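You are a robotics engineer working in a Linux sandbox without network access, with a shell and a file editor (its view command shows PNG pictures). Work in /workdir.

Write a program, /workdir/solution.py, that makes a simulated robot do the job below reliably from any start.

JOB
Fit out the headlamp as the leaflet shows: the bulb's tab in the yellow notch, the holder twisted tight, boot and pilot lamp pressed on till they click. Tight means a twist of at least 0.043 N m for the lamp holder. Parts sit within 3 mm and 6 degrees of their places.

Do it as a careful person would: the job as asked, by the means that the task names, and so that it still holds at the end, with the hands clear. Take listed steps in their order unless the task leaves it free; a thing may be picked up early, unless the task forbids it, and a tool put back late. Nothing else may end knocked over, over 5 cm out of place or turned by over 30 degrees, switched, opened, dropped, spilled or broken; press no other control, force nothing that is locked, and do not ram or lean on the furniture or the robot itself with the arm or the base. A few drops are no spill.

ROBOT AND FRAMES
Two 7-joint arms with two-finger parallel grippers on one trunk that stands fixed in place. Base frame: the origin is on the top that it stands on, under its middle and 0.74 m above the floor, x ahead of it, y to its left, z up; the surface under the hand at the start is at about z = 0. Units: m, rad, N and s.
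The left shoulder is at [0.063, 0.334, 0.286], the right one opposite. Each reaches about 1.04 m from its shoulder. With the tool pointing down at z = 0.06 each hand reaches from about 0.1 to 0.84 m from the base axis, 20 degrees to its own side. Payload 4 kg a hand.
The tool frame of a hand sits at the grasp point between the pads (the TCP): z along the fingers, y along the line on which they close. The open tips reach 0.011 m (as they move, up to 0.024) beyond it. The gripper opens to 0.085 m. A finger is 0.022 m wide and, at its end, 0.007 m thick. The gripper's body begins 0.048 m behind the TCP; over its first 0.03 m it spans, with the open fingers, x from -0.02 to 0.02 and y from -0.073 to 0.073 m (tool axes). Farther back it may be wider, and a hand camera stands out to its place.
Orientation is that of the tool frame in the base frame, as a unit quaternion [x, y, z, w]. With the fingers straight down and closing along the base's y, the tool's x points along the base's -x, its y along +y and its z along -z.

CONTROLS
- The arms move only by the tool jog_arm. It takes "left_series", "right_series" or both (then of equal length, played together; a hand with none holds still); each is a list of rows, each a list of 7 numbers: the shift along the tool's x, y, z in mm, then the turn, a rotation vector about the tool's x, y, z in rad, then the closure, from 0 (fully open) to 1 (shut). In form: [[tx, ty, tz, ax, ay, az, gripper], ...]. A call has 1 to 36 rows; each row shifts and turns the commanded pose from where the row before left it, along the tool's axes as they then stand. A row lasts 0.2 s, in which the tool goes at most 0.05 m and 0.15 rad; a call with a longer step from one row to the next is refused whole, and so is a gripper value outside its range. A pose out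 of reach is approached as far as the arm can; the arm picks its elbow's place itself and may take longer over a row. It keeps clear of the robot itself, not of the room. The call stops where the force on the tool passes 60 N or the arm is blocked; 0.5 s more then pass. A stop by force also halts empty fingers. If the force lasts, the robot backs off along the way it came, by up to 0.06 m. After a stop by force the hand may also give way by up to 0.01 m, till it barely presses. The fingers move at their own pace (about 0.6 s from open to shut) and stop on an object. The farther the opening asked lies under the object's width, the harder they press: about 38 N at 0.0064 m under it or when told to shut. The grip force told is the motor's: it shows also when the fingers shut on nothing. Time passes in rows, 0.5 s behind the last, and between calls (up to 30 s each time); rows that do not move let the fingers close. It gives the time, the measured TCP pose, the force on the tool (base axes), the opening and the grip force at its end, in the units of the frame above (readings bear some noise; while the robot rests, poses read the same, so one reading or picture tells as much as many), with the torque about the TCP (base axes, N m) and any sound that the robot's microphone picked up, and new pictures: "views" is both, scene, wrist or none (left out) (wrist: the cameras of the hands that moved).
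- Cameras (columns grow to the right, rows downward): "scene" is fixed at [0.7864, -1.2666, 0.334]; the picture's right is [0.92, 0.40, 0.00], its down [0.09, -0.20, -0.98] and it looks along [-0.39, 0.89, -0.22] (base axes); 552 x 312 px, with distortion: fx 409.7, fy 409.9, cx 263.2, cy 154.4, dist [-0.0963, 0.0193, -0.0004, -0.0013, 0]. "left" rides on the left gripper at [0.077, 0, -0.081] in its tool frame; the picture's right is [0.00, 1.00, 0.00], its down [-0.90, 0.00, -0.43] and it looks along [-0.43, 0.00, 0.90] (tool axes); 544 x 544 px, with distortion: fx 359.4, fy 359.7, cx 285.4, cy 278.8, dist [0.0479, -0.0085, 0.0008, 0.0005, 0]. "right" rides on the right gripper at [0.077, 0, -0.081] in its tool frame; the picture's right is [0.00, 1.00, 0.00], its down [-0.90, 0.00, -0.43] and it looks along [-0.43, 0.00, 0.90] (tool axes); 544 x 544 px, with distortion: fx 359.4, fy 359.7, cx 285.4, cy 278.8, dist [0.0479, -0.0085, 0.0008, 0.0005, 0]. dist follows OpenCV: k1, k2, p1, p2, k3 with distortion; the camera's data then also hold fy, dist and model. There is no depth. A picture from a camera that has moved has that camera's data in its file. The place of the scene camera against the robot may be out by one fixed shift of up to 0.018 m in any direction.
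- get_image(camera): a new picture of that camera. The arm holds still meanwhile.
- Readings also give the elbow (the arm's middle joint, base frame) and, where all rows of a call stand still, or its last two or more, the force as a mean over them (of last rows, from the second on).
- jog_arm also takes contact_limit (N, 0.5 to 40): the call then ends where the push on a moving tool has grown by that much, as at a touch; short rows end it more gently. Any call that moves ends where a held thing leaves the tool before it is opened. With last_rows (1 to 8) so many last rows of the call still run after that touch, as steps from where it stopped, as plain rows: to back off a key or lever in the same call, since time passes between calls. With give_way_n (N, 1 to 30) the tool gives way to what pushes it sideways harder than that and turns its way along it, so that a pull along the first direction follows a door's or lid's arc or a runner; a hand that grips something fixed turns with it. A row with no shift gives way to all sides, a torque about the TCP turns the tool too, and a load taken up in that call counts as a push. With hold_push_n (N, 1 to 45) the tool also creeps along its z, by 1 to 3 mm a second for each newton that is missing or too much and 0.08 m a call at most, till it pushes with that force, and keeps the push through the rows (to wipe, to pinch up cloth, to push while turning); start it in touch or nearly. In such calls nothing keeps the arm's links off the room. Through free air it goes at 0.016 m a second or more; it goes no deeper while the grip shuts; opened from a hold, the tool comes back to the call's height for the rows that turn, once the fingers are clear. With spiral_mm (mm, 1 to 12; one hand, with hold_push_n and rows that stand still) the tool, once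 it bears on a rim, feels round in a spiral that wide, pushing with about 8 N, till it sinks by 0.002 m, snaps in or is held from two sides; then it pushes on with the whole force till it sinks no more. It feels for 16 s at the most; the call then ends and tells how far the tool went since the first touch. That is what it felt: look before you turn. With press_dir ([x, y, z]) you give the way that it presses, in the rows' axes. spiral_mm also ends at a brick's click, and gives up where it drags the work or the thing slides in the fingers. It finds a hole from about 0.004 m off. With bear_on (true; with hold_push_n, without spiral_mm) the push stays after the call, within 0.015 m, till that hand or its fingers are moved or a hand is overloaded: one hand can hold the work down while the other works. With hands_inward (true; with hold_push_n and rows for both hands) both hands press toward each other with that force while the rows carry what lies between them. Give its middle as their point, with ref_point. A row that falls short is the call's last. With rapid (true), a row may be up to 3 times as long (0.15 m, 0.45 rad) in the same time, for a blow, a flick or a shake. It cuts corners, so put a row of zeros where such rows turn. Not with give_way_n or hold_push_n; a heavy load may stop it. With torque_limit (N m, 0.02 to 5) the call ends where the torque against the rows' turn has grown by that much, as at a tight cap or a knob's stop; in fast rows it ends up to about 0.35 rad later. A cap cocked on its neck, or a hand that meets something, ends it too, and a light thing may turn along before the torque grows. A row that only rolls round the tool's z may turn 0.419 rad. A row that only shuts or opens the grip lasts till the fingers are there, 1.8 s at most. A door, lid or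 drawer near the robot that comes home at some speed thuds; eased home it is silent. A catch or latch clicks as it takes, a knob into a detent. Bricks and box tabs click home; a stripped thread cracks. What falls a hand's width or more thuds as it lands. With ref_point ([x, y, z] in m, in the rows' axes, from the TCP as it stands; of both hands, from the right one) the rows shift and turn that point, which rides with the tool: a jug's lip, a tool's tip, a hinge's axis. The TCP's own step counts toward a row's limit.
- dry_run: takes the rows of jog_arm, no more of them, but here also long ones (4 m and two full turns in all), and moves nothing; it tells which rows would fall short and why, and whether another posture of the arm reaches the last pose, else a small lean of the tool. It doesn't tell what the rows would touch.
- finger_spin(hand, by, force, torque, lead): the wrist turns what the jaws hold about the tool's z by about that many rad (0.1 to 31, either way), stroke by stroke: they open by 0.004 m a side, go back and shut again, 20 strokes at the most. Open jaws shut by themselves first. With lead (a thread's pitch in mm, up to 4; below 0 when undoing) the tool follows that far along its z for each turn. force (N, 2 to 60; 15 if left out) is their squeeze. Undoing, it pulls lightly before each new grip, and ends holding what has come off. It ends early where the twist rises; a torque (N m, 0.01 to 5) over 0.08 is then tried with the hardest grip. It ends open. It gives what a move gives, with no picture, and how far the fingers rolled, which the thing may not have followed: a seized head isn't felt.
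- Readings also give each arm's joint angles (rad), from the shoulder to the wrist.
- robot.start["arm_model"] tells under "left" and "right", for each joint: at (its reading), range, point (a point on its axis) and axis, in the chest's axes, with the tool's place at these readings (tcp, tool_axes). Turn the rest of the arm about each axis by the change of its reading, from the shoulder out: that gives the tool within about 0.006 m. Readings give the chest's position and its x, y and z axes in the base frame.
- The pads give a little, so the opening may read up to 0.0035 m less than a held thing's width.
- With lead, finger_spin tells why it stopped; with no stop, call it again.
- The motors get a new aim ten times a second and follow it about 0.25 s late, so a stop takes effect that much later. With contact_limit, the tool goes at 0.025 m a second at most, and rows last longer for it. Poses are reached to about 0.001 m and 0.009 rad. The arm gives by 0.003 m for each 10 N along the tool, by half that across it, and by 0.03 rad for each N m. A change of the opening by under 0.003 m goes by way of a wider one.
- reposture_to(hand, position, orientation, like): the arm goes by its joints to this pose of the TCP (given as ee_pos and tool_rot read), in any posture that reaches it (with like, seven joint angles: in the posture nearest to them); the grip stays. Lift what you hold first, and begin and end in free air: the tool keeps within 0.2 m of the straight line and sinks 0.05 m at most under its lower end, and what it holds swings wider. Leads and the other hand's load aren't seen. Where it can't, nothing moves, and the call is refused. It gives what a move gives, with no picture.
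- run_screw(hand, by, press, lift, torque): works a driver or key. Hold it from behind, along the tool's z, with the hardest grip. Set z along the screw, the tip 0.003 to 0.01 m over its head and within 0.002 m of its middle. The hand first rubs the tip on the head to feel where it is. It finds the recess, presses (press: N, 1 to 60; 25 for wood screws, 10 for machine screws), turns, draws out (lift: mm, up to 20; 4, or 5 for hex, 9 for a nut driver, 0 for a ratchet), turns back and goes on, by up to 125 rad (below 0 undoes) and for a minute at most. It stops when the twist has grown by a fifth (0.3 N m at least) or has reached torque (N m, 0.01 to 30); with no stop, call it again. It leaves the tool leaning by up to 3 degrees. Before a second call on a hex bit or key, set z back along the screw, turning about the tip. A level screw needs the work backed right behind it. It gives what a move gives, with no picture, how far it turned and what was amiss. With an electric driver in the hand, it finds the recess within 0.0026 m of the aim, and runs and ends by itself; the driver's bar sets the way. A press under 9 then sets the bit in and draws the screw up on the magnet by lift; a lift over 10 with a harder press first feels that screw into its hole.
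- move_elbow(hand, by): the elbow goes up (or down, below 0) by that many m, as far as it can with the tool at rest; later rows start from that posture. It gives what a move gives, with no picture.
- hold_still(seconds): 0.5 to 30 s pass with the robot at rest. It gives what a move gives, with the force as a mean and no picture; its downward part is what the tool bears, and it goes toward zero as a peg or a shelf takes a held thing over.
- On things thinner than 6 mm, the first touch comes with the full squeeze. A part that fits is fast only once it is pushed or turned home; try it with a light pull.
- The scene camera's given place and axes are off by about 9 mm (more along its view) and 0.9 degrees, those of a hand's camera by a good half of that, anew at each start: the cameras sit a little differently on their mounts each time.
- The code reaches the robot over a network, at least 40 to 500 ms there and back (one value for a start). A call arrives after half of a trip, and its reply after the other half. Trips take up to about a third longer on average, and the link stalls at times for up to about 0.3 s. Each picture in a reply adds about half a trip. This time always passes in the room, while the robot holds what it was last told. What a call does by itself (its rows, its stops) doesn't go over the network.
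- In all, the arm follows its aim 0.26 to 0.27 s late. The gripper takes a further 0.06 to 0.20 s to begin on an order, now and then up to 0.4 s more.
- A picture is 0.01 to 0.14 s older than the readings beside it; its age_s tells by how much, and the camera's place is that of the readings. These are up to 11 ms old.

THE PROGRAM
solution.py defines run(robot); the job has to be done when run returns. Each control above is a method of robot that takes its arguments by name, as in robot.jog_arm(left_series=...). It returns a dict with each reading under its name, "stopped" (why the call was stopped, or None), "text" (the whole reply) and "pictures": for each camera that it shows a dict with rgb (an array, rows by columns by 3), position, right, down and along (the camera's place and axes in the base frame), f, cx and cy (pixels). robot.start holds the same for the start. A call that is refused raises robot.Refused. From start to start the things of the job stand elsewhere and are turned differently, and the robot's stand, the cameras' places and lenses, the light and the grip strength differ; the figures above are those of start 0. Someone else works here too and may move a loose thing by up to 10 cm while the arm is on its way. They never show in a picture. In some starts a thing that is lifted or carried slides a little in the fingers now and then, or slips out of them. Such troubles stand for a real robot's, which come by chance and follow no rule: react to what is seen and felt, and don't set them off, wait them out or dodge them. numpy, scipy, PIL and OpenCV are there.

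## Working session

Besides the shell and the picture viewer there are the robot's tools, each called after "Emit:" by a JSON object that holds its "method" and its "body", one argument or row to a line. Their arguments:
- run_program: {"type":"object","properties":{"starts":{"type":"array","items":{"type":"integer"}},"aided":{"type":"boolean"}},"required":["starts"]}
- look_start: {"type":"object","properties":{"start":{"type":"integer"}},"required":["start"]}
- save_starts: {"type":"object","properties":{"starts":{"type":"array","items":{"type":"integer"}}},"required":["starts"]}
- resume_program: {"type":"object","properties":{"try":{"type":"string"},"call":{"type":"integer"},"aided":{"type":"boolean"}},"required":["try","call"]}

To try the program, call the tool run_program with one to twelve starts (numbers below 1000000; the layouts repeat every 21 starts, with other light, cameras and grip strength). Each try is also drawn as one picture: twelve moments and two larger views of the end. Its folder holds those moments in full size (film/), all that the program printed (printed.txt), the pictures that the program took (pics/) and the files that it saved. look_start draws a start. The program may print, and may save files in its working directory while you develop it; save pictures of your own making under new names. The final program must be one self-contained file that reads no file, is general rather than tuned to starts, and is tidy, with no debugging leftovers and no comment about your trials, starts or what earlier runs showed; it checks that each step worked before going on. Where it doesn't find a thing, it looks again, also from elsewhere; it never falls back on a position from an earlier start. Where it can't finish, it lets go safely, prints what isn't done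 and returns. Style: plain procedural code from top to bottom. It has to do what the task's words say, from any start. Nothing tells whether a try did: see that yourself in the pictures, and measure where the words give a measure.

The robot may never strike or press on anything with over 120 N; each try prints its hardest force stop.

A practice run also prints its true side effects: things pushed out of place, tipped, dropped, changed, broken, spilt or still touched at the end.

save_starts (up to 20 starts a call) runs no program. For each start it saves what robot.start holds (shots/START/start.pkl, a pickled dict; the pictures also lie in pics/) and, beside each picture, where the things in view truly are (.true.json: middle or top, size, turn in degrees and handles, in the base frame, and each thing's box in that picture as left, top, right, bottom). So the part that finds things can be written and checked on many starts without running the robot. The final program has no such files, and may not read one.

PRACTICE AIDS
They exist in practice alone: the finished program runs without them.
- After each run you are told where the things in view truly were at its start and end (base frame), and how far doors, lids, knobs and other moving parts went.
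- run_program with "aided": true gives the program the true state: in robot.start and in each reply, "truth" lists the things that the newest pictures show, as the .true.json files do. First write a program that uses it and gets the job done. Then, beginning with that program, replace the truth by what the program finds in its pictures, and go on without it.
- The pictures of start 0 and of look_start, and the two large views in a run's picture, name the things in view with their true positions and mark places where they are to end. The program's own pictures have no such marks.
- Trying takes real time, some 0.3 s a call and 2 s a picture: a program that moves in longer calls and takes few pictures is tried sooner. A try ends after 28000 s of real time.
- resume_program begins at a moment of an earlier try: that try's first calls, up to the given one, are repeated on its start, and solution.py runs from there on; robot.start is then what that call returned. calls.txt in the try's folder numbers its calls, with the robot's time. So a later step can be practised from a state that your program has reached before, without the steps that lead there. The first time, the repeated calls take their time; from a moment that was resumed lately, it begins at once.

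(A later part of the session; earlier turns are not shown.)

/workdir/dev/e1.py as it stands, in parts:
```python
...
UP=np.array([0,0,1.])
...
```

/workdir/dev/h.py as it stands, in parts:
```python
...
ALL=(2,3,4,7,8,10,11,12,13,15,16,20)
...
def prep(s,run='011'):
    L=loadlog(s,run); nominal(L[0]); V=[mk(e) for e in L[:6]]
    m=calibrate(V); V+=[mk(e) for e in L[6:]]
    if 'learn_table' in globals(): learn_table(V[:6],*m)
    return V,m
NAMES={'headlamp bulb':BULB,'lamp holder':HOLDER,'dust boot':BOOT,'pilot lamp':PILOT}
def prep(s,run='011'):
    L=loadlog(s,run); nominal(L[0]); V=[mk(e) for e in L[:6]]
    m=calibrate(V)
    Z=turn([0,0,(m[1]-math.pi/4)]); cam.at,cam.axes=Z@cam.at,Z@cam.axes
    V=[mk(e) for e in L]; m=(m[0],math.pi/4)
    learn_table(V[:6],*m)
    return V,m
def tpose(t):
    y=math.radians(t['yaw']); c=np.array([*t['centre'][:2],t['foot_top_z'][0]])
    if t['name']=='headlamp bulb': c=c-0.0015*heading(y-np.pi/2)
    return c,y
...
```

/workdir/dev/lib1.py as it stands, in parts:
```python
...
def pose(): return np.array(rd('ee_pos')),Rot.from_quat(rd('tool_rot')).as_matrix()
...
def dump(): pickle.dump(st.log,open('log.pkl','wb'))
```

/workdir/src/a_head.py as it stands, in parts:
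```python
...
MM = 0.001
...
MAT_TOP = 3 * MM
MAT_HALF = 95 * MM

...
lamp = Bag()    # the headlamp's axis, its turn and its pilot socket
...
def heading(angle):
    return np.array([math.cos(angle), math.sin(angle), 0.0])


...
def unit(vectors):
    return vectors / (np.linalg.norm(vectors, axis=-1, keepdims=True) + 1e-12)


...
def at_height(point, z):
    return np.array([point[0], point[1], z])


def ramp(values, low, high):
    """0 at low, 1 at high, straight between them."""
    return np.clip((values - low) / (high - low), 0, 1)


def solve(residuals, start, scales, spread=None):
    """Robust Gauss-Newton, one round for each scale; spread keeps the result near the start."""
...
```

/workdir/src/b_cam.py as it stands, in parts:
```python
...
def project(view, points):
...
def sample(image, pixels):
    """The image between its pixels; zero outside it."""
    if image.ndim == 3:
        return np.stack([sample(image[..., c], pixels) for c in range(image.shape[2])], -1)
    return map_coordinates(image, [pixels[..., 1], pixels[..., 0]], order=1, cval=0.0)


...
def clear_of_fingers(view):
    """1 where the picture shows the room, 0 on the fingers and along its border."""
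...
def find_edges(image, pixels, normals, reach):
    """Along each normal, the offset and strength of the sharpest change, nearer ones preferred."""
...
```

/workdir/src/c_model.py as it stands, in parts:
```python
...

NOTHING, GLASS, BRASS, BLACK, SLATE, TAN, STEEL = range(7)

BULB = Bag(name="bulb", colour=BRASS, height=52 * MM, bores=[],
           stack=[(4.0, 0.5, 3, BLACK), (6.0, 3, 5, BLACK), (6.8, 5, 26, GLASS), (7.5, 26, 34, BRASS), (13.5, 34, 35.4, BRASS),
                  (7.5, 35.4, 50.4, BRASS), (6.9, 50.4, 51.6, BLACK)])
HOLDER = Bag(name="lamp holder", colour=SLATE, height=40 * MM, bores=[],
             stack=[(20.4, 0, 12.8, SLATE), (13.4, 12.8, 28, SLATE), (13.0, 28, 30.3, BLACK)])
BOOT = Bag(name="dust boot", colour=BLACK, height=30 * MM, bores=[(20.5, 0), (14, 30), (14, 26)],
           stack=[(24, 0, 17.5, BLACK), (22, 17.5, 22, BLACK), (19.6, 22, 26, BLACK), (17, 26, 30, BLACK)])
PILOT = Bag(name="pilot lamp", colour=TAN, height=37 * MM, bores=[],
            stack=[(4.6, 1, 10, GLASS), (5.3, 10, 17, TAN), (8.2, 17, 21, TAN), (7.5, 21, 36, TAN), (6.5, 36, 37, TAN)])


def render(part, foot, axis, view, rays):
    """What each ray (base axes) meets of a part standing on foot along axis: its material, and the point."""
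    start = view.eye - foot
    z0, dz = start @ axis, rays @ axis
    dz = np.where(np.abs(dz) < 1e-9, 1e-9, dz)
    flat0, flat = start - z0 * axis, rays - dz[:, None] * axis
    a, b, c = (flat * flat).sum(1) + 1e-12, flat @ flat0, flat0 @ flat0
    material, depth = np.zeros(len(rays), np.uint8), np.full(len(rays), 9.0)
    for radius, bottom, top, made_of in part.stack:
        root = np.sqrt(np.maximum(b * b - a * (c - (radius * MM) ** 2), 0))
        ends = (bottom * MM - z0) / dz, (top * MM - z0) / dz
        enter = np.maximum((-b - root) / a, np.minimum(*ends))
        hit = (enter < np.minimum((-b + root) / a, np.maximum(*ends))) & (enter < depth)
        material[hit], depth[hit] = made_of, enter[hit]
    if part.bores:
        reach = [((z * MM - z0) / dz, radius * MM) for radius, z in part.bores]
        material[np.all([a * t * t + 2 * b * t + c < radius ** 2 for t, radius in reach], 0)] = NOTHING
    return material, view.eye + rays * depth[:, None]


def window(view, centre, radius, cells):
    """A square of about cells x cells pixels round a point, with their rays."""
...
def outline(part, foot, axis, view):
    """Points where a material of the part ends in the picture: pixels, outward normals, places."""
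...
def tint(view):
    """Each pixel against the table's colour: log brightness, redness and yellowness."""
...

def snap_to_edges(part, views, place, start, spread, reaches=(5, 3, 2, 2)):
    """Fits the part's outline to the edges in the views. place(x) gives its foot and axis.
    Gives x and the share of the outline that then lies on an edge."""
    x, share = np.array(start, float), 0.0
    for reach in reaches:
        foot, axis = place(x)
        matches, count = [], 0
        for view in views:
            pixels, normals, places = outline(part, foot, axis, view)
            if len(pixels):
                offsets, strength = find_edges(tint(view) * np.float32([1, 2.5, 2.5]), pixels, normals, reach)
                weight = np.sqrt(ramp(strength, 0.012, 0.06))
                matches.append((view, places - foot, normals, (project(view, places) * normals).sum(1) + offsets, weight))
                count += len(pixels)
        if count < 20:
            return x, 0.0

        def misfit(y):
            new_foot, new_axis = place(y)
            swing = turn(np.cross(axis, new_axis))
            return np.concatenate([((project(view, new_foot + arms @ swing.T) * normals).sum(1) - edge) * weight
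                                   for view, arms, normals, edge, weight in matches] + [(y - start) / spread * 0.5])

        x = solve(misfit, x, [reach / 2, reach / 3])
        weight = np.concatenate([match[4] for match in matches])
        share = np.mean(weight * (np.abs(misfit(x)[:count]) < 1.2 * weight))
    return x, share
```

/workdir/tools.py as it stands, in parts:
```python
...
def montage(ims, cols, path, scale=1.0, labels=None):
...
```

View /workdir/tmp/a.png

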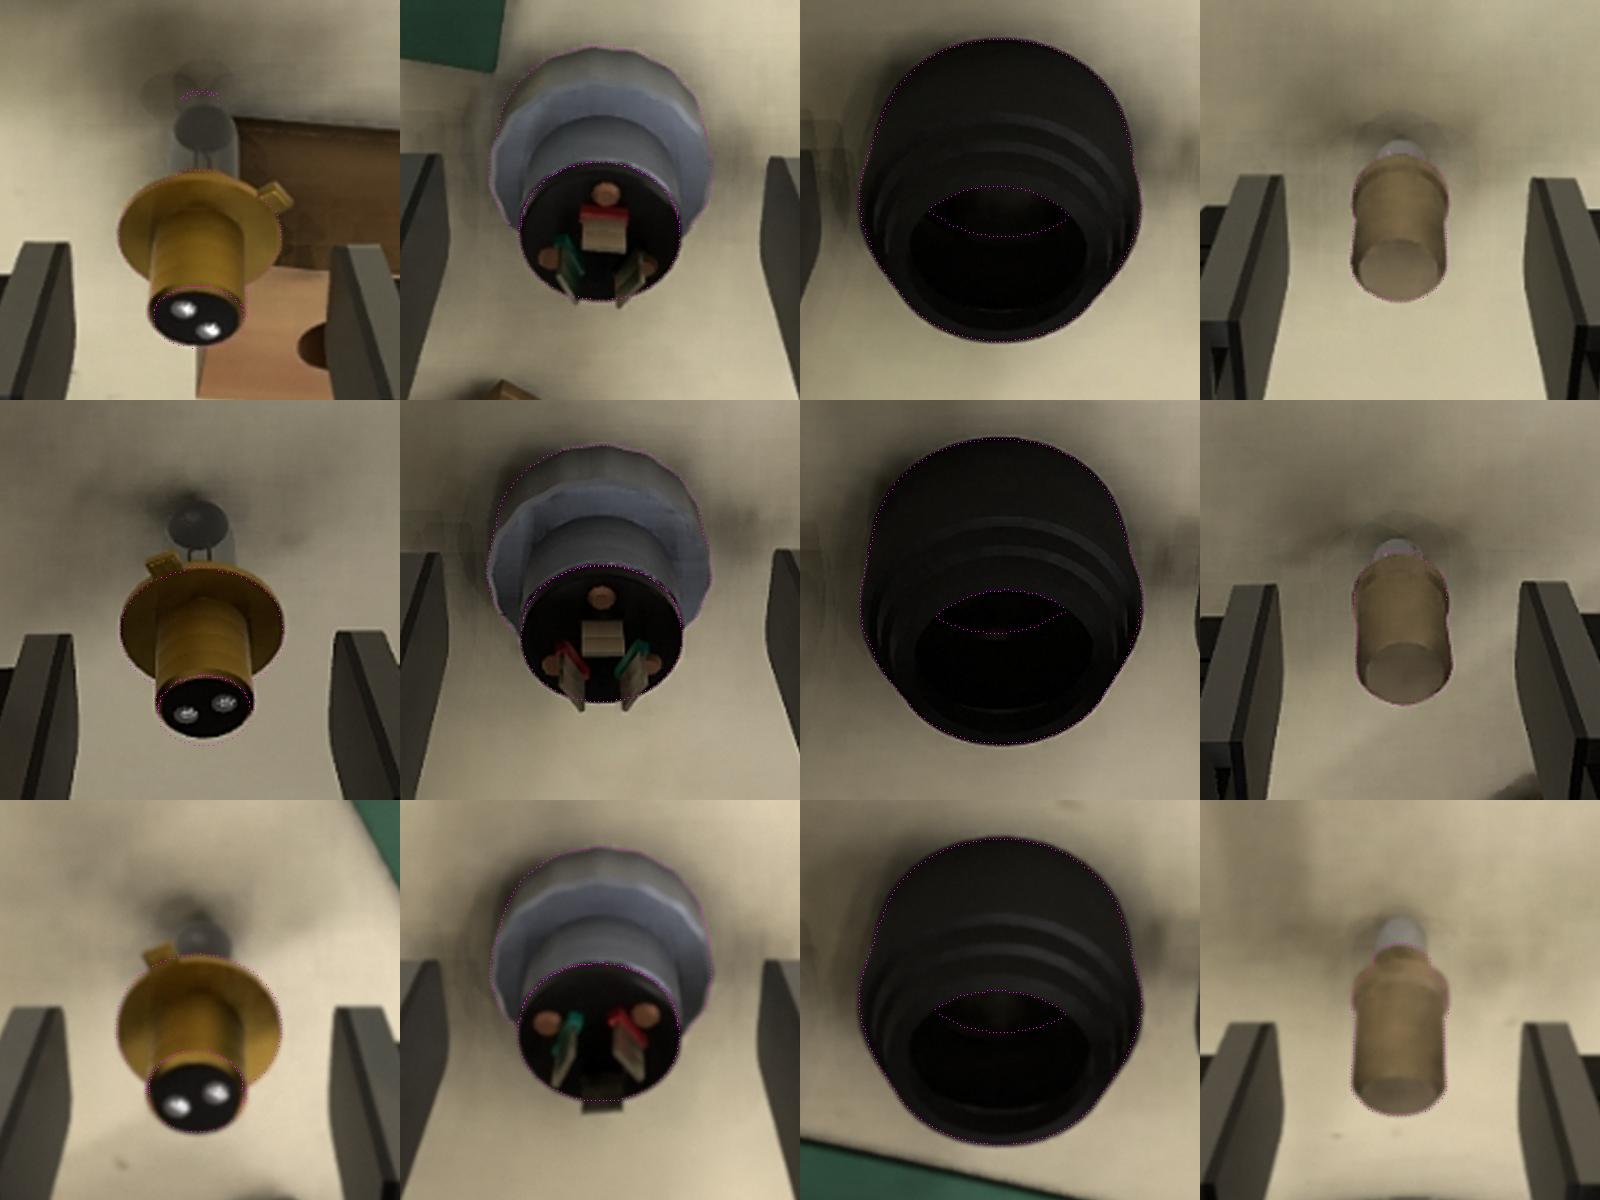

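```bash
cd /workdir; cat > dev/shape.py <<'E'
exec(open('/workdir/dev/h.py').read())
import pickle
data={n:[] for n in NAMES}
for s in ALL:
    V,m=prep(s)
    for n,part in NAMES.items():
        vs=[v for v in V if v.name in [n+'/'+k for k in('look1','look2','at')] and n in v.T]
        if not vs: continue
        c,y=tpose(vs[-1].T[n])
        if vs[-1].T[n]['tilt']>0 or c[2]>0: continue
        vs=[v for v in vs+V[:7] if n in v.T and np.linalg.norm(tpose(v.T[n])[0]-c)<0.0005 and v.T[n]['tilt']==0 and np.linalg.norm(v.eye-c)<0.34]
        for v in vs: tint(v); clear_of_fingers(v)
        data[n].append([s,c,c.copy(),vs])
    for v in V: v.rgb=v.rgb[:1,:1] if v.tint is not None else None
for n,part in NAMES.items():
    if sys.argv[1:] and part.name.split()[-1] not in sys.argv[1:]: continue
    D=data[n]
    for it in range(4):
        zs=sorted({z for c in part.stack for z in c[1:3]}); nr=len(part.stack); npar=nr+len(zs); J=[];r=[];W=[]
        for k,(s,c0,c,vs) in enumerate(D):
            for v in vs:
                px,nn,pl=outline(part,c,UP,v)
                if not len(px): continue
                off,stg=find_edges(tint(v)*np.float32([1,2.5,2.5]),px,nn,3)
                q=(pl-c)/MM; rad=np.hypot(q[:,0],q[:,1]); er=unit(q*[1,1,0])
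                d=lambda e: ((project(v,pl+e*MM)-project(v,pl))*nn).sum(1)
                S=np.array([x[:3] for x in part.stack],float)
                dist=np.abs(rad[:,None]-S[:,0])+np.maximum(0,np.maximum(S[:,1]-q[:,2:],q[:,2:]-S[:,2])); i=dist.argmin(1)
                zi=np.abs(q[:,2:]-zs).argmin(1); rim=np.abs(q[:,2]-np.array(zs)[zi])<1.0
                j=np.zeros((len(px),npar+2*len(D))); a=np.arange(len(px)); j[a,i]=d(er); j[a,nr+zi]=d(UP)*rim
                j[:,npar+2*k]=d(np.array([1.,0,0])); j[:,npar+2*k+1]=d(np.array([0,1.,0]))
                ok=dist.min(1)<1.0; J.append(j[ok]); r.append(off[ok]); W.append(ramp(stg,0.012,0.06)[ok])
        J=np.concatenate(J); r=np.concatenate(r); W=np.concatenate(W); x=np.zeros(J.shape[1])
        P=np.r_[np.full(npar,15.),np.full(2*len(D),15.)]; b=np.r_[np.zeros(npar),np.concatenate([(d[1]-d[2])[:2]/MM for d in D])]
        for _ in range(5):
            w=W/(1+((r-J@x)/0.6)**2); x=np.linalg.solve(J.T@(J*w[:,None])+np.diag(P),J.T@(w*r)+P*b)
        zmap={z:z+x[nr+k] for k,z in enumerate(zs)}
        part.stack=[(round(c[0]+x[k],2),round(zmap[c[1]],2),round(zmap[c[2]],2),c[3]) for k,c in enumerate(part.stack)]
        for k,d in enumerate(D): d[2]=d[2]+np.array([*x[npar+2*k:npar+2*k+2],0])*MM
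        print(n,it,'med',round(np.median(np.abs(r)),3),[tuple(map(float,c)) for c in part.stack])
    e=np.array([(d[2]-d[1])[:2]/MM for d in D]); print('  vs truth mean',e.mean(0),'std',e.std(0))
    for s,c0,c,vs in D:
        out=[]
        for v in vs:
            if '/' in v.name:
                x,sh=snap_to_edges(part,[v],lambda x:(c+[*x,0],UP),[0,0],np.array([.01,.01])); out.append('%s %s %.2f'%(v.name.split('/')[1],v.tool[:2,:2].T@x*1000,sh))
        print('   ',s,' '.join(out))
E
time python dev/shape.py
```

```text
headlamp bulb 0 med 1.024 [(4.0, 0.5, 3.15, 3.0), (5.81, 3.15, 5.0, 3.0), (6.8, 5.0, 25.8, 1.0), (7.71, 25.8, 34.18, 2.0), (13.45, 34.18, 34.97, 2.0), (7.19, 34.97, 50.0, 2.0), (6.67, 50.0, 51.28, 3.0)]
headlamp bulb 1 med 0.774 [(4.13, 0.39, 3.32, 3.0), (5.61, 3.32, 5.0, 3.0), (6.8, 5.0, 25.71, 1.0), (7.75, 25.71, 34.45, 2.0), (13.48, 34.45, 34.9, 2.0), (7.05, 34.9, 49.74, 2.0), (6.49, 49.74, 51.38, 3.0)]
headlamp bulb 2 med 0.712 [(4.23, 0.27, 3.44, 3.0), (5.46, 3.44, 5.0, 3.0), (6.8, 5.0, 25.77, 1.0), (7.67, 25.77, 34.74, 2.0), (13.52, 34.74, 34.87, 2.0), (6.91, 34.87, 49.61, 2.0), (6.35, 49.61, 51.6, 3.0)]
headlamp bulb 3 med 0.674 [(4.12, 0.18, 3.44, 3.0), (5.46, 3.44, 5.0, 3.0), (6.8, 5.0, 25.72, 1.0), (7.63, 25.72, 34.93, 2.0), (13.56, 34.93, 34.74, 2.0), (6.77, 34.74, 49.65, 2.0), (6.27, 49.65, 51.67, 3.0)]
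  vs truth mean [0.11 0.12] std [0.6  0.16]
    2 look1 [-0.09 -0.09] 0.88 look2 [0.05 0.21] 0.84 at [-0.02 -0.09] 0.78
    4 look1 [-0.42  0.12] 0.91 look2 [0.08 0.11] 0.81 at [0.01 0.06] 0.78
    7 look1 [0.37 0.09] 0.82 look2 [-0.11 -0.03] 0.76 at [ 0.11 -0.09] 0.80
    10 look1 [-0.02 -0.95] 0.73 look2 [0.32 0.19] 0.72 at [ 0.05 -0.07] 0.76
    12 look1 [ 0.12 -0.48] 0.80 look2 [-0.31  0.1 ] 0.76 at [-0.25  0.07] 0.73
    13 look1 [0.38 0.21] 0.90 look2 [-0.14 -0.09] 0.82 at [0.29 0.03] 0.79
    15 look1 [0.13 0.27] 0.77 look2 [0.03 0.2 ] 0.73 at [ 0.53 -0.24] 0.63
    16 look1 [-0.49 -0.27] 0.81 look2 [-0.87 -0.13] 0.70 at [-0.88  0.08] 0.69
    20 look1 [0.29 0.09] 0.87 look2 [0.04 0.01] 0.76 at [0.   0.02] 0.71
lamp holder 0 med 1.004 [(20.2, 0.52, 12.67, 4.0), (13.22, 12.67, 28.4, 4.0), (12.93, 28.4, 30.55, 3.0)]
lamp holder 1 med 0.559 [(20.21, 0.59, 12.59, 4.0), (13.05, 12.59, 28.23, 4.0), (12.87, 28.23, 30.71, 3.0)]
lamp holder 2 med 0.522 [(20.22, 0.64, 12.56, 4.0), (12.91, 12.56, 28.1, 4.0), (12.83, 28.1, 30.81, 3.0)]
lamp holder 3 med 0.494 [(20.24, 0.67, 12.53, 4.0), (12.83, 12.53, 28.13, 4.0), (12.82, 28.13, 30.85, 3.0)]
  vs truth mean [ 0.17 -0.1 ] std [0.8  0.69]
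    2 look1 [ 0.16 -0.28] 0.96 look2 [-0.04  0.68] 0.94 at [-0.02 -0.03] 0.89
    3 look1 [-0.46  0.02] 0.97 look2 [-0.21 -0.07] 0.96 at [0.25 0.01] 0.88
    4 look1 [ 0.01 -0.24] 0.94 look2 [0.19 0.19] 0.95 at [-0.13 -0.07] 0.90
    7 look1 [ 0.2  -0.58] 0.93 look2 [0.05 0.15] 0.95 at [-0.04  0.07] 0.85
    8 look1 [-0.28 -0.3 ] 0.98 look2 [-0.09  0.  ] 0.98 at [0.19 0.1 ] 0.90
    10 look2 [-0.82  0.01] 0.86 look2 [0.   0.18] 0.93 at [ 0.15 -0.19] 0.84
    12 look2 [0.15 0.39] 0.85 look2 [ 0.   -0.11] 0.95 at [-0.08 -0.06] 0.82
    13 look2 [-0.16 -0.02] 0.98 look2 [0.   0.03] 0.98 at [ 0.11 -0.02] 0.91
    15 look1 [-0.77  0.04] 0.97 look2 [ 0.1  -0.02] 0.95 at [ 0.04 -0.01] 0.89
    16 look1 [ 0.42 -0.  ] 0.98 look2 [-0.03  0.04] 0.96 at [-0.44  0.08] 0.87
    20 look1 [-0.23 -0.48] 0.95 look2 [0.08 0.23] 0.95 at [ 0.04 -0.08] 0.88
dust boot 0 med 0.899 [(23.96, 0.21, 18.16, 3.0), (22.5, 18.16, 21.67, 3.0), (19.87, 21.67, 25.97, 3.0), (17.11, 25.97, 30.3, 3.0)]
dust boot 1 med 0.633 [(24.03, 0.37, 17.94, 3.0), (22.89, 17.94, 21.19, 3.0), (19.99, 21.19, 25.86, 3.0), (17.07, 25.86, 30.56, 3.0)]
dust boot 2 med 0.546 [(24.08, 0.65, 17.46, 3.0), (23.14, 17.46, 20.78, 3.0), (20.08, 20.78, 25.77, 3.0), (17.0, 25.77, 30.75, 3.0)]
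dust boot 3 med 0.52 [(24.11, 0.76, 16.86, 3.0), (23.31, 16.86, 20.47, 3.0), (20.14, 20.47, 25.69, 3.0), (16.99, 25.69, 30.79, 3.0)]
  vs truth mean [ 0.34 -0.3 ] std [0.8  0.55]
    2 look1 [-0.01 -1.16] 0.99 look2 [ 0.77 -0.09] 0.90 at [-0.35  0.26] 0.88
    3 look1 [-0.57 -0.4 ] 0.91 look2 [-0.28 -0.13] 0.93 at [0.12 0.1 ] 0.87
    4 look1 [-0.1  0.5] 0.98 look2 [-0.6  -0.01] 0.91 at [ 0.06 -0.09] 0.90
    7 look1 [-0.13  0.03] 0.97 look2 [-0.03 -0.08] 0.91 at [-0.05 -0.02] 0.91
    8 look1 [-0.62  0.11] 0.87 look2 [-0.2  -0.03] 0.90 at [0.08 0.01] 0.89
    10 look1 [-0.79  0.1 ] 0.86 look2 [0.19 0.1 ] 0.84 at [ 0.04 -0.12] 0.81
    11 look1 [ 0.36 -0.02] 0.95 look2 [-0.06 -0.19] 0.92 at [-0.12  0.04] 0.85
    12 look1 [ 0.42 -0.05] 0.87 look2 [ 0.1  -0.08] 0.91 at [-0.19 -0.02] 0.83
    13 look1 [-0.58 -0.1 ] 0.86 look2 [ 0.09 -0.23] 0.95 at [-0.04  0.1 ] 0.83
    15 look1 [-1.38 -0.26] 0.90 look2 [-0.22 -0.12] 0.92 at [0.23 0.09] 0.59
    16 look1 [ 0.62 -0.01] 0.90 look2 [-0.06 -0.06] 0.87 at [-0.36  0.02] 0.75
    20 look1 [-0.32 -0.7 ] 0.89 look2 [0.11 0.04] 0.91 at [-0.04 -0.03] 0.80
pilot lamp 0 med 0.808 [(4.6, 1.0, 10.58, 1.0), (5.16, 10.58, 16.69, 5.0), (8.28, 16.69, 20.27, 5.0), (7.42, 20.27, 35.63, 5.0), (6.42, 35.63, 37.21, 5.0)]
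pilot lamp 1 med 0.513 [(4.6, 1.0, 10.64, 1.0), (5.13, 10.64, 16.51, 5.0), (8.34, 16.51, 19.75, 5.0), (7.43, 19.75, 35.45, 5.0), (6.37, 35.45, 37.19, 5.0)]
pilot lamp 2 med 0.43 [(4.6, 1.0, 10.6, 1.0), (5.12, 10.6, 16.39, 5.0), (8.37, 16.39, 19.46, 5.0), (7.44, 19.46, 35.41, 5.0), (6.37, 35.41, 37.12, 5.0)]
pilot lamp 3 med 0.419 [(4.6, 1.0, 10.54, 1.0), (5.1, 10.54, 16.33, 5.0), (8.38, 16.33, 19.25, 5.0), (7.44, 19.25, 35.36, 5.0), (6.35, 35.36, 37.13, 5.0)]
  vs truth mean [ 0.33 -0.02] std [0.67 0.33]
    2 look1 [ 0.28 -0.38] 0.88 look2 [0.46 0.16] 0.99 at [-0.21 -0.  ] 1.00
    3 look1 [-0.45 -0.41] 0.95 look2 [ 0.05 -0.05] 0.97 at [0.25 0.03] 1.00
    4 look1 [ 0.25 -0.37] 0.96 look2 [0.33 0.45] 0.95 at [-0.16 -0.04] 1.00
    7 look1 [ 0.21 -0.03] 0.92 look2 [0.02 0.08] 0.93 at [-0.08 -0.03] 0.99
    8 look1 [-0.67 -0.58] 0.92 look2 [-0.02 -0.03] 0.96 at [0.23 0.07] 0.98
    10 look1 [-0.91  0.47] 0.92 look2 [-0.04  0.4 ] 0.95 at [ 0.13 -0.11] 1.00
    11 look1 [0.29 0.47] 0.97 look2 [-0.13 -0.04] 0.96 at [-0.13 -0.  ] 1.00
    12 look1 [0.05 0.32] 0.97 look2 [ 0.36 -0.42] 1.00 at [-1.12  0.08] 0.98
    13 look1 [-0.32 -0.13] 0.93 look2 [-0.11  0.02] 0.99 at [0.16 0.  ] 0.99
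    15 look1 [1.02 0.03] 0.94 look2 [-0.15  0.13] 1.00 at [ 0.24 -0.06] 1.00
    20 look1 [ 0.5  -0.27] 0.95 look2 [0.07 0.03] 0.96 at [-0.13 -0.01] 1.00
real	0m32.699s
user	0m30.493s
sys	0m2.115s
```

```bash
cd /workdir; python - <<'E'
import re
s=open('src/c_model.py').read()
a=s.index('BULB = Bag'); b=s.index('def render')
s=s[:a]+'''BULB = Bag(name="bulb", colour=BRASS, height=52 * MM, bores=[],
           stack=[(4.1, 0.3, 3.4, BLACK), (5.5, 3.4, 5, BLACK), (6.8, 5, 25.8, GLASS), (7.6, 25.8, 34.3, BRASS),
                  (13.5, 34.3, 35.2, BRASS), (7.2, 35.2, 49.8, BRASS), (7.2, 49.8, 50.5, BLACK), (6.4, 50.5, 51.6, BLACK)])
HOLDER = Bag(name="lamp holder", colour=SLATE, height=40 * MM, bores=[],
             stack=[(20.25, 0.5, 12.6, SLATE), (13, 12.6, 28.2, SLATE), (13, 28.2, 30.7, BLACK)])
BOOT = Bag(name="dust boot", colour=BLACK, height=30 * MM, bores=[(20.5, 0), (14, 30), (14, 26)],
           stack=[(24.1, 0.5, 17.5, BLACK), (23, 17.5, 21, BLACK), (20, 21, 25.8, BLACK), (17, 25.8, 30.6, BLACK)])
PILOT = Bag(name="pilot lamp", colour=TAN, height=37 * MM, bores=[],
            stack=[(4.6, 1, 10.5, GLASS), (5.1, 10.5, 16.4, TAN), (8.35, 16.4, 19.6, TAN), (7.45, 19.6, 35.4, TAN),
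                   (6.35, 35.4, 37.1, TAN)])


'''+s[b:]
open('src/c_model.py','w').write(s)
E
cat > dev/colours.py <<'E'
exec(open('/workdir/dev/h.py').read())
from collections import defaultdict
C=defaultdict(list); rng=np.random.default_rng(0)
for s in ALL:
    V,m=prep(s)
    for v in V:
        if not(v.name.startswith('survey') or v.name.split('/')[-1] in('look1','look2','at')): continue
        cl=clear_of_fingers(v)
        for n,part in NAMES.items():
            t=v.T.get(n)
            if t is None or t['tilt']>0 or t['foot_top_z'][0]>0: continue
            c,y=tpose(t); px,rays,step=window(v,c+UP*0.02,0.045,90); lab=render(part,c,UP,v,rays)[0].reshape(px.shape[:2])
            T=sample(tint(v),px); ok=sample(cl,px)>0.99
            k=(cv2.erode((lab==part.colour).astype(np.uint8),np.ones((3,3)))>0)&ok
            if k.sum()>10: C[n].append(T[k][rng.choice(k.sum(),150)])
            k=(cv2.dilate((lab>0).astype(np.uint8),np.ones((7,7)))==0)&ok
            if k.sum()>10: C['bg'].append(T[k][rng.choice(k.sum(),300)])
        t=v.T.get('lamp block')
        if t:
            y=math.radians(t['yaw']); P=np.array([*t['centre'][:2],0.04])+rng.uniform(-.045,.045,(60,1))*heading(y)+rng.uniform(-.018,.018,(60,1))*heading(y+np.pi/2)
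            u=project(v,P); C['block'].append(sample(tint(v),u)[sample(cl,u)>0.99])
        v.tint=None
C={k:np.concatenate(c) for k,c in C.items()}; pickle.dump(C,open('tmp/colours.pkl','wb'))
col={'bg':(120,120,120),'block':(255,60,0),'headlamp bulb':(255,255,0),'lamp holder':(60,120,255),'dust boot':(255,0,255),'pilot lamp':(0,255,120)}
ims=[]
for (i,j,xr,yr) in ((1,2,(-.3,.6),(-.4,1.0)),(0,1,(-2.6,.6),(-.3,.6)),(0,2,(-2.6,.6),(-.4,1.0))):
    im=np.zeros((600,600,3),np.uint8)
    for g in np.arange(-3,3,.1):
        cv2.line(im,(int((g-xr[0])/(xr[1]-xr[0])*600),0),(int((g-xr[0])/(xr[1]-xr[0])*600),600),(70,70,70) if abs(g*2-round(g*2))<.01 else (28,28,28))
        cv2.line(im,(0,int(600-(g-yr[0])/(yr[1]-yr[0])*600)),(600,int(600-(g-yr[0])/(yr[1]-yr[0])*600)),(70,70,70) if abs(g*2-round(g*2))<.01 else (28,28,28))
    for k in col:
        P=C[k][rng.choice(len(C[k]),9000 if k=='bg' else 2500)]; x=((P[:,i]-xr[0])/(xr[1]-xr[0])*600).astype(int); y=(600-(P[:,j]-yr[0])/(yr[1]-yr[0])*600).astype(int)
        ok=(x>=0)&(x<600)&(y>=0)&(y<600); im[y[ok],x[ok]]=col[k]
    ims.append(im)
montage(ims,3,'tmp/a.png',1,['a-b','l-a','l-b'])
for k in C: print(k,np.percentile(C[k],[2,10,50,90,98],axis=0).T.round(3).tolist())
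E
python dev/colours.py
```

```text
headlamp bulb [[-1.468, -1.211, -0.849, -0.125, 0.153], [0.106, 0.166, 0.237, 0.348, 0.395], [0.377, 0.46, 0.546, 0.681, 0.739]]
bg [[-0.862, -0.345, 0.002, 0.142, 0.196], [-0.352, -0.004, 0.004, 0.018, 0.214], [-0.022, -0.012, 0.013, 0.054, 0.182]]
lamp holder [[-1.061, -0.859, -0.537, -0.068, 0.143], [-0.082, -0.077, -0.063, -0.026, -0.01], [-0.249, -0.241, -0.193, -0.059, -0.02]]
block [[-1.819, -1.03, -0.41, -0.246, -0.174], [0.163, 0.194, 0.24, 0.306, 0.428], [0.081, 0.125, 0.201, 0.254, 0.359]]
pilot lamp [[-0.851, -0.658, -0.335, -0.004, 0.084], [0.05, 0.057, 0.088, 0.11, 0.152], [0.051, 0.078, 0.123, 0.173, 0.193]]
dust boot [[-2.372, -2.092, -1.553, -1.094, -0.899], [-0.044, -0.033, -0.01, 0.025, 0.052], [-0.111, -0.094, -0.027, 0.057, 0.101]]
```

View /workdir/tmp/a.png

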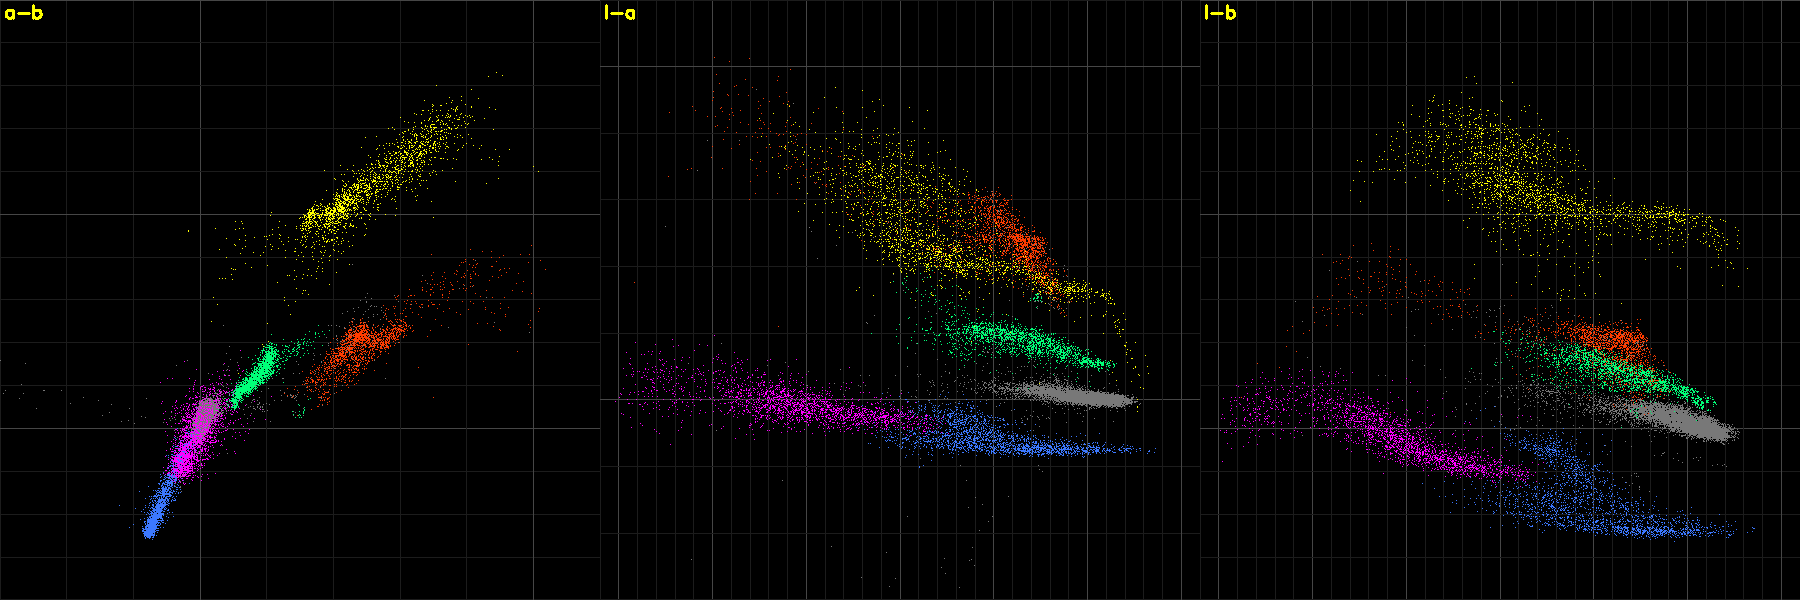

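```bash
cd /workdir; python - <<'E'
s=open('src/c_model.py').read()
s=s.replace('NOTHING, GLASS, BRASS, BLACK, SLATE, TAN, STEEL = range(7)','NOTHING, GLASS, BRASS, BLACK, SLATE, TAN, GROUND = range(7)')
s=s.replace('height=52 * MM,','height=52 * MM, middle=38 * MM, radius=11 * MM, tilts=(76, 112),')
s=s.replace('height=40 * MM,','height=40 * MM, middle=12 * MM, radius=20 * MM, tilts=(110, 90),')
s=s.replace('height=30 * MM,','height=30 * MM, middle=14 * MM, radius=24 * MM, tilts=(90, 115),')
s=s.replace('height=37 * MM,','height=37 * MM, middle=25 * MM, radius=9 * MM, tilts=(90,),')
s=s.replace('''def snap_to_edges(''','''def likeness(tints, material):
    """How well these tints suit a material, from 0 to 1."""
    light, red, yellow = tints[..., 0], tints[..., 1], tints[..., 2]
    if material == BRASS:
        return ramp(yellow - red, 0.08, 0.18) * ramp(red, 0.0, 0.05)
    if material == BLACK:
        return ramp(light, -0.7, -1.15) * ramp(np.abs(red), 0.2, 0.1)
    if material == SLATE:
        return ramp(red + 0.5 * yellow, -0.01, -0.06) * ramp(red, -0.18, -0.12) * ramp(light, -1.5, -1.2)
    if material == TAN:
        return (ramp(red + 0.02 * light, 0.02, 0.045) * ramp(red + 0.08 * light, 0.14, 0.1)
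                * ramp(yellow - red, -0.035, -0.01) * ramp(yellow - red, 0.16, 0.11))
    if material == GLASS:
        return 0.35 + 0.5 * ramp(red + yellow, 0.02, -0.04) * ramp(red, -0.3, -0.2)
    table = ramp(np.abs(red + 0.02 * light), 0.04, 0.025) * ramp(np.abs(yellow + 0.07 * light), 0.07, 0.045)
    return np.maximum(table * ramp(light, -1.1, -0.8), ramp(red, -0.15, -0.25))


def snap_to_edges(''')
open('src/c_model.py','w').write(s)
E
cat > src/d_find.py <<'E'

# ---------------------------------------------------------------- finding the parts

def ground_grid(centre, half, z, cell):
    offsets = np.arange(-half, half + cell / 2, cell)
    x, y = np.meshgrid(offsets + centre[0], offsets + centre[1])
    return np.stack([x, y, np.full_like(x, z)], -1)


def disc_mean(image, inner, outer):
    """The mean over a ring round each cell; radii in cells."""
    offsets = np.arange(-math.ceil(outer), math.ceil(outer) + 1)
    distance = np.hypot(*np.meshgrid(offsets, offsets))
    ring = ((distance >= inner) & (distance <= outer)).astype(np.float32)
    return cv2.filter2D(image.astype(np.float32), -1, ring / ring.sum(), borderType=cv2.BORDER_CONSTANT)


def sightings(part, views, centre, half):
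    """Places where a patch of the part's colour and size has table round it, the likeliest first."""
    cell = 2 * MM
    grid, size = ground_grid(centre, half, min(part.middle, 25 * MM), cell), part.radius / cell
    total, weight = np.zeros(grid.shape[:2]), np.zeros(grid.shape[:2])
    for view in views:
        pixels = project(view, grid)
        clear, tints = sample(clear_of_fingers(view), pixels), sample(tint(view), pixels)
        own, ring = likeness(tints, part.colour) * clear, (size * 1.3 + 3, size * 1.3 + 9)
        seen, seen_round = disc_mean(clear, 0, size), disc_mean(clear, *ring) + 0.01
        patch = disc_mean(own, 0, size) / (seen + 0.01) - 1.5 * disc_mean(own, *ring) / seen_round
        table = disc_mean(likeness(tints, GROUND) * clear, *ring) / seen_round
        trust = ramp(seen, 0.6, 1.0) * (0.3 / np.linalg.norm(grid - view.eye, axis=2))
        total += trust * np.maximum(patch, 0) * ramp(table, 0.15, 0.5)
        weight += trust
    score, places = total / (weight + 0.2), []
    score[np.linalg.norm((grid - lamp.at)[..., :2], axis=2) < LAMP_RIM] = 0
    while score.max() > 0.1 and len(places) < 4:
        places.append(grid[np.unravel_index(score.argmax(), score.shape)])
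        if DEBUG: print('      sighting',part.name,places[-1]*1000,round(score.max(),2))
        score[np.linalg.norm(grid - places[-1], axis=2) < 0.04] = 0
    return places


def resting(part, x, y, tilt, direction, lift=0.0):
    """Foot and axis of a part that rests on the table with its middle over x, y."""
    axis = heading(direction) * math.sin(tilt) + UP * math.cos(tilt)
    low = min(min(z * MM * axis[2] - radius * MM * abs(math.sin(tilt)) for radius, *ends, _ in part.stack for z in ends),
              part.height * axis[2])
    return at_height(np.array([x, y, 0]) - axis * part.middle, lift - low), axis


def colour_fit(part, views, centre):
    """A function that tells how well a pose of the part covers its colours in the views, from -1 to 1."""
    windows = []
    for view in views:
        pixels, rays, step = window(view, centre, 48 * MM, 56)
        clear, tints = sample(clear_of_fingers(view), pixels).ravel(), sample(tint(view), pixels).reshape(-1, 3)
        gains = np.array([0 * clear] + [(2 * likeness(tints, m) - 1) * clear for m in range(GLASS, GROUND)])
        area = (step * np.linalg.norm(centre - view.eye) / view.lens[0, 0] / part.radius) ** 2 / math.pi
        windows.append((view, rays, gains * area, np.arange(len(rays))))
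    return lambda foot, axis: sum(gains[render(part, foot, axis, view, rays)[0], every].sum()
                                  for view, rays, gains, every in windows) / len(views)


def climb(score, start, steps, rounds):
    """Pattern search for the highest score."""
    x, steps, best = np.array(start, float), np.diag(steps).astype(float), score(start)
    for _ in range(rounds):
        for step in steps[steps.any(1)]:
            for sign in (1, -1):
                while (tried := score(x + sign * step)) > best:
                    x, best = x + sign * step, tried
        steps /= 2
    return best, x


def fit_part(part, views, near):
    """The pose (standing, on its head or lying) in which the part best explains the views, or None."""
    fit = colour_fit(part, views, near)

    def score(x):
        return fit(*resting(part, *x))

    poses = [climb(score, [*near[:2], tilt, 0], [6 * MM, 6 * MM, 0, 0], 3) for tilt in (0, math.pi)]
    lying = [climb(score, [*near[:2], math.radians(tilt), direction], [5 * MM, 5 * MM, 0, 0], 1)
             for tilt in part.tilts for direction in np.arange(12) * math.pi / 6]
    poses += [climb(score, x, [3 * MM, 3 * MM, 0, 0.25], 3) for _, x in sorted(lying, key=lambda pose: -pose[0])[:4]]
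    best = None
    for cover, x in sorted(poses, key=lambda pose: -pose[0])[:3]:
        lies = 0 < x[2] < math.pi
        spread = np.array([10 * MM, 10 * MM, 0.05 if lies else 1e-4, 0.3, 0.5 * MM])
        x, edges = snap_to_edges(part, views, lambda y: resting(part, *y), [*x, 0], spread)
        cover = score(x)
        if DEBUG: print('      hyp',x[:2]*1000,np.degrees(x[2:4]),round(x[4]*1000,1),round(cover,2),round(edges,2))
        if cover > 0.3 and edges > 0.5 and (best is None or cover + edges > best.quality):
            foot, axis = resting(part, *x)
            best = Bag(foot=foot, axis=axis, quality=cover + edges)
    return best

E
sed -i 's/^MAT_HALF = 95 \* MM/MAT_HALF = 95 * MM\nLAMP_RIM = 68 * MM\nDEBUG = False/' src/a_head.py
cat > dev/t_sight.py <<'E'
exec(open('/workdir/dev/h.py').read())
import io,contextlib
for s in ALL:
    V,m=prep(s); lamp.at=tpose(V[2].T['headlamp'])[0]
    T={}
    for v in V[:6]: T.update(v.T)
    for n,part in NAMES.items():
        DEBUG=True; b=io.StringIO(); t=time.time()
        with contextlib.redirect_stdout(b): P=sightings(part,V[:6],m[0],0.42)
        sc=[l.split()[-1] for l in b.getvalue().splitlines()]
        print(s,n[-6:],[(int(np.linalg.norm((p-T[n]['centre'])[:2])*1000),c) for p,c in zip(P,sc)],round(time.time()-t,1), P[1]*1000 if len(P)>1 else '')
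E
python dev/t_sight.py
```

```text
2 p bulb [(3, '0.84'), (555, '0.11')] 0.9 [588.31 815.91  25.  ]
2 holder [(1, '0.7'), (543, '0.4'), (219, '0.25'), (438, '0.19')] 0.8 [292.31  95.91  12.  ]
2 t boot [(1, '0.76'), (723, '0.26'), (165, '0.23'), (112, '0.21')] 0.9 [318.31  19.91  14.  ]
2 t lamp [(1, '0.67'), (318, '0.29'), (564, '0.27'), (120, '0.26')] 0.7 [562.31  85.91  25.  ]
3 p bulb [(10, '0.7')] 0.9 
3 holder [(3, '0.75'), (590, '0.42'), (327, '0.38'), (545, '0.36')] 0.8 [ 163.95 -219.87   12.  ]
3 t boot [(5, '0.79'), (667, '0.29'), (188, '0.26'), (237, '0.25')] 0.8 [  89.95 -257.87   14.  ]
3 t lamp [(2, '0.86'), (395, '0.43'), (369, '0.33'), (319, '0.32')] 0.7 [ 739.95 -663.87   25.  ]
4 p bulb [(2, '0.81')] 1.0 
4 holder [(4, '0.76'), (595, '0.4'), (558, '0.34'), (378, '0.34')] 0.7 [ 165.9 -219.9   12. ]
4 t boot [(17, '0.46'), (722, '0.31'), (749, '0.28'), (127, '0.26')] 0.8 [  91.9 -257.9   14. ]
4 t lamp [(1, '0.81'), (534, '0.44'), (295, '0.26'), (120, '0.24')] 0.7 [ 737.9 -663.9   25. ]
7 p bulb [(9, '0.86')] 0.8 
7 holder [(5, '0.68'), (589, '0.42'), (610, '0.38'), (87, '0.26')] 0.8 [ 168.   -221.82   12.  ]
7 t boot [(12, '0.51'), (78, '0.31'), (741, '0.29'), (716, '0.29')] 0.8 [ 752.   -677.82   14.  ]
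7 t lamp [(0, '0.71'), (535, '0.35'), (535, '0.33'), (90, '0.25')] 0.6 [ 738.   -663.82   25.  ]
8 p bulb [(19, '0.74')] 0.9 
8 holder [(5, '0.64'), (323, '0.4'), (285, '0.4'), (306, '0.34')] 0.9 [ 166.13 -221.81   12.  ]
8 t boot [(5, '0.81'), (515, '0.43'), (155, '0.43'), (127, '0.33')] 0.9 [ 462.13 -177.81   14.  ]
8 t lamp [(1, '0.85'), (528, '0.48'), (308, '0.29'), (145, '0.28')] 0.8 [ 744.13 -661.81   25.  ]
10 p bulb [(16, '0.84')] 1.0 
10 holder [(4, '0.7'), (263, '0.48'), (319, '0.43'), (132, '0.34')] 0.9 [  78.03 -355.74   12.  ]
10 t boot [(4, '0.8'), (396, '0.32'), (454, '0.31'), (557, '0.28')] 0.9 [ 754.03 -677.74   14.  ]
10 t lamp [(1, '0.82'), (169, '0.42'), (442, '0.22'), (358, '0.22')] 0.8 [ 734.03 -667.74   25.  ]
11 p bulb [(4, '0.86')] 1.4 
11 holder [(2, '0.71'), (579, '0.42'), (548, '0.37'), (576, '0.33')] 1.0 [ 167.87 -223.66   12.  ]
11 t boot [(9, '0.66'), (89, '0.33'), (728, '0.3'), (697, '0.27')] 0.9 [ 753.87 -673.66   14.  ]
11 t lamp [(1, '0.63'), (587, '0.36'), (593, '0.33'), (205, '0.29')] 0.8 [ 713.87 -685.66   25.  ]
12 p bulb [(3, '0.8')] 0.9 
12 holder [(4, '0.73'), (611, '0.41'), (618, '0.39'), (201, '0.37')] 0.9 [  81.87 -353.91   12.  ]
12 t boot [(3, '0.77'), (499, '0.29'), (265, '0.25'), (332, '0.25')] 1.0 [  91.87 -263.91   14.  ]
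12 t lamp [(1, '0.88'), (223, '0.47'), (237, '0.23'), (324, '0.21')] 0.8 [ 737.87 -665.91   25.  ]
13 p bulb [(8, '0.92')] 1.1 
13 holder [(1, '0.72'), (587, '0.43'), (606, '0.41'), (138, '0.3')] 0.9 [  80.07 -351.74   12.  ]
13 t boot [(2, '0.8'), (629, '0.28'), (537, '0.28'), (276, '0.27')] 1.0 [ 164.07 -103.74   14.  ]
13 t lamp [(1, '0.86'), (504, '0.43'), (279, '0.37'), (69, '0.3')] 0.8 [ 746.07 -655.74   25.  ]
15 p bulb [(6, '0.85')] 1.0 
15 holder [(4, '0.69'), (343, '0.39'), (318, '0.31'), (458, '0.21')] 0.9 [ 166.07 -219.94   12.  ]
15 t boot [(1, '0.86'), (645, '0.33'), (700, '0.28'), (167, '0.25')] 0.8 [  90.07 -255.94   14.  ]
15 t lamp [(2, '0.88'), (496, '0.46'), (482, '0.25'), (132, '0.22')] 0.7 [ 742.07 -661.94   25.  ]
16 p bulb [(1, '0.81')] 1.0 
16 holder [(1, '0.74'), (469, '0.46'), (524, '0.43'), (355, '0.31')] 0.9 [  77.95 -357.94   12.  ]
16 t boot [(1, '0.86'), (737, '0.33'), (153, '0.28'), (673, '0.24')] 1.0 [ 167.95 -109.94   14.  ]
16 t lamp [(0, '0.8'), (504, '0.44'), (91, '0.31'), (499, '0.26')] 0.8 [ 739.95 -663.94   25.  ]
20 p bulb [(3, '0.86')] 1.0 
20 holder [(2, '0.73'), (452, '0.39'), (398, '0.38'), (230, '0.38')] 0.9 [ 165.8  -219.79   12.  ]
20 t boot [(2, '0.78'), (607, '0.31'), (175, '0.25'), (174, '0.24')] 1.0 [  91.8  -257.79   14.  ]
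20 t lamp [(4, '0.71'), (587, '0.35'), (573, '0.31'), (157, '0.26')] 0.7 [ 735.8  -669.79   25.  ]
```

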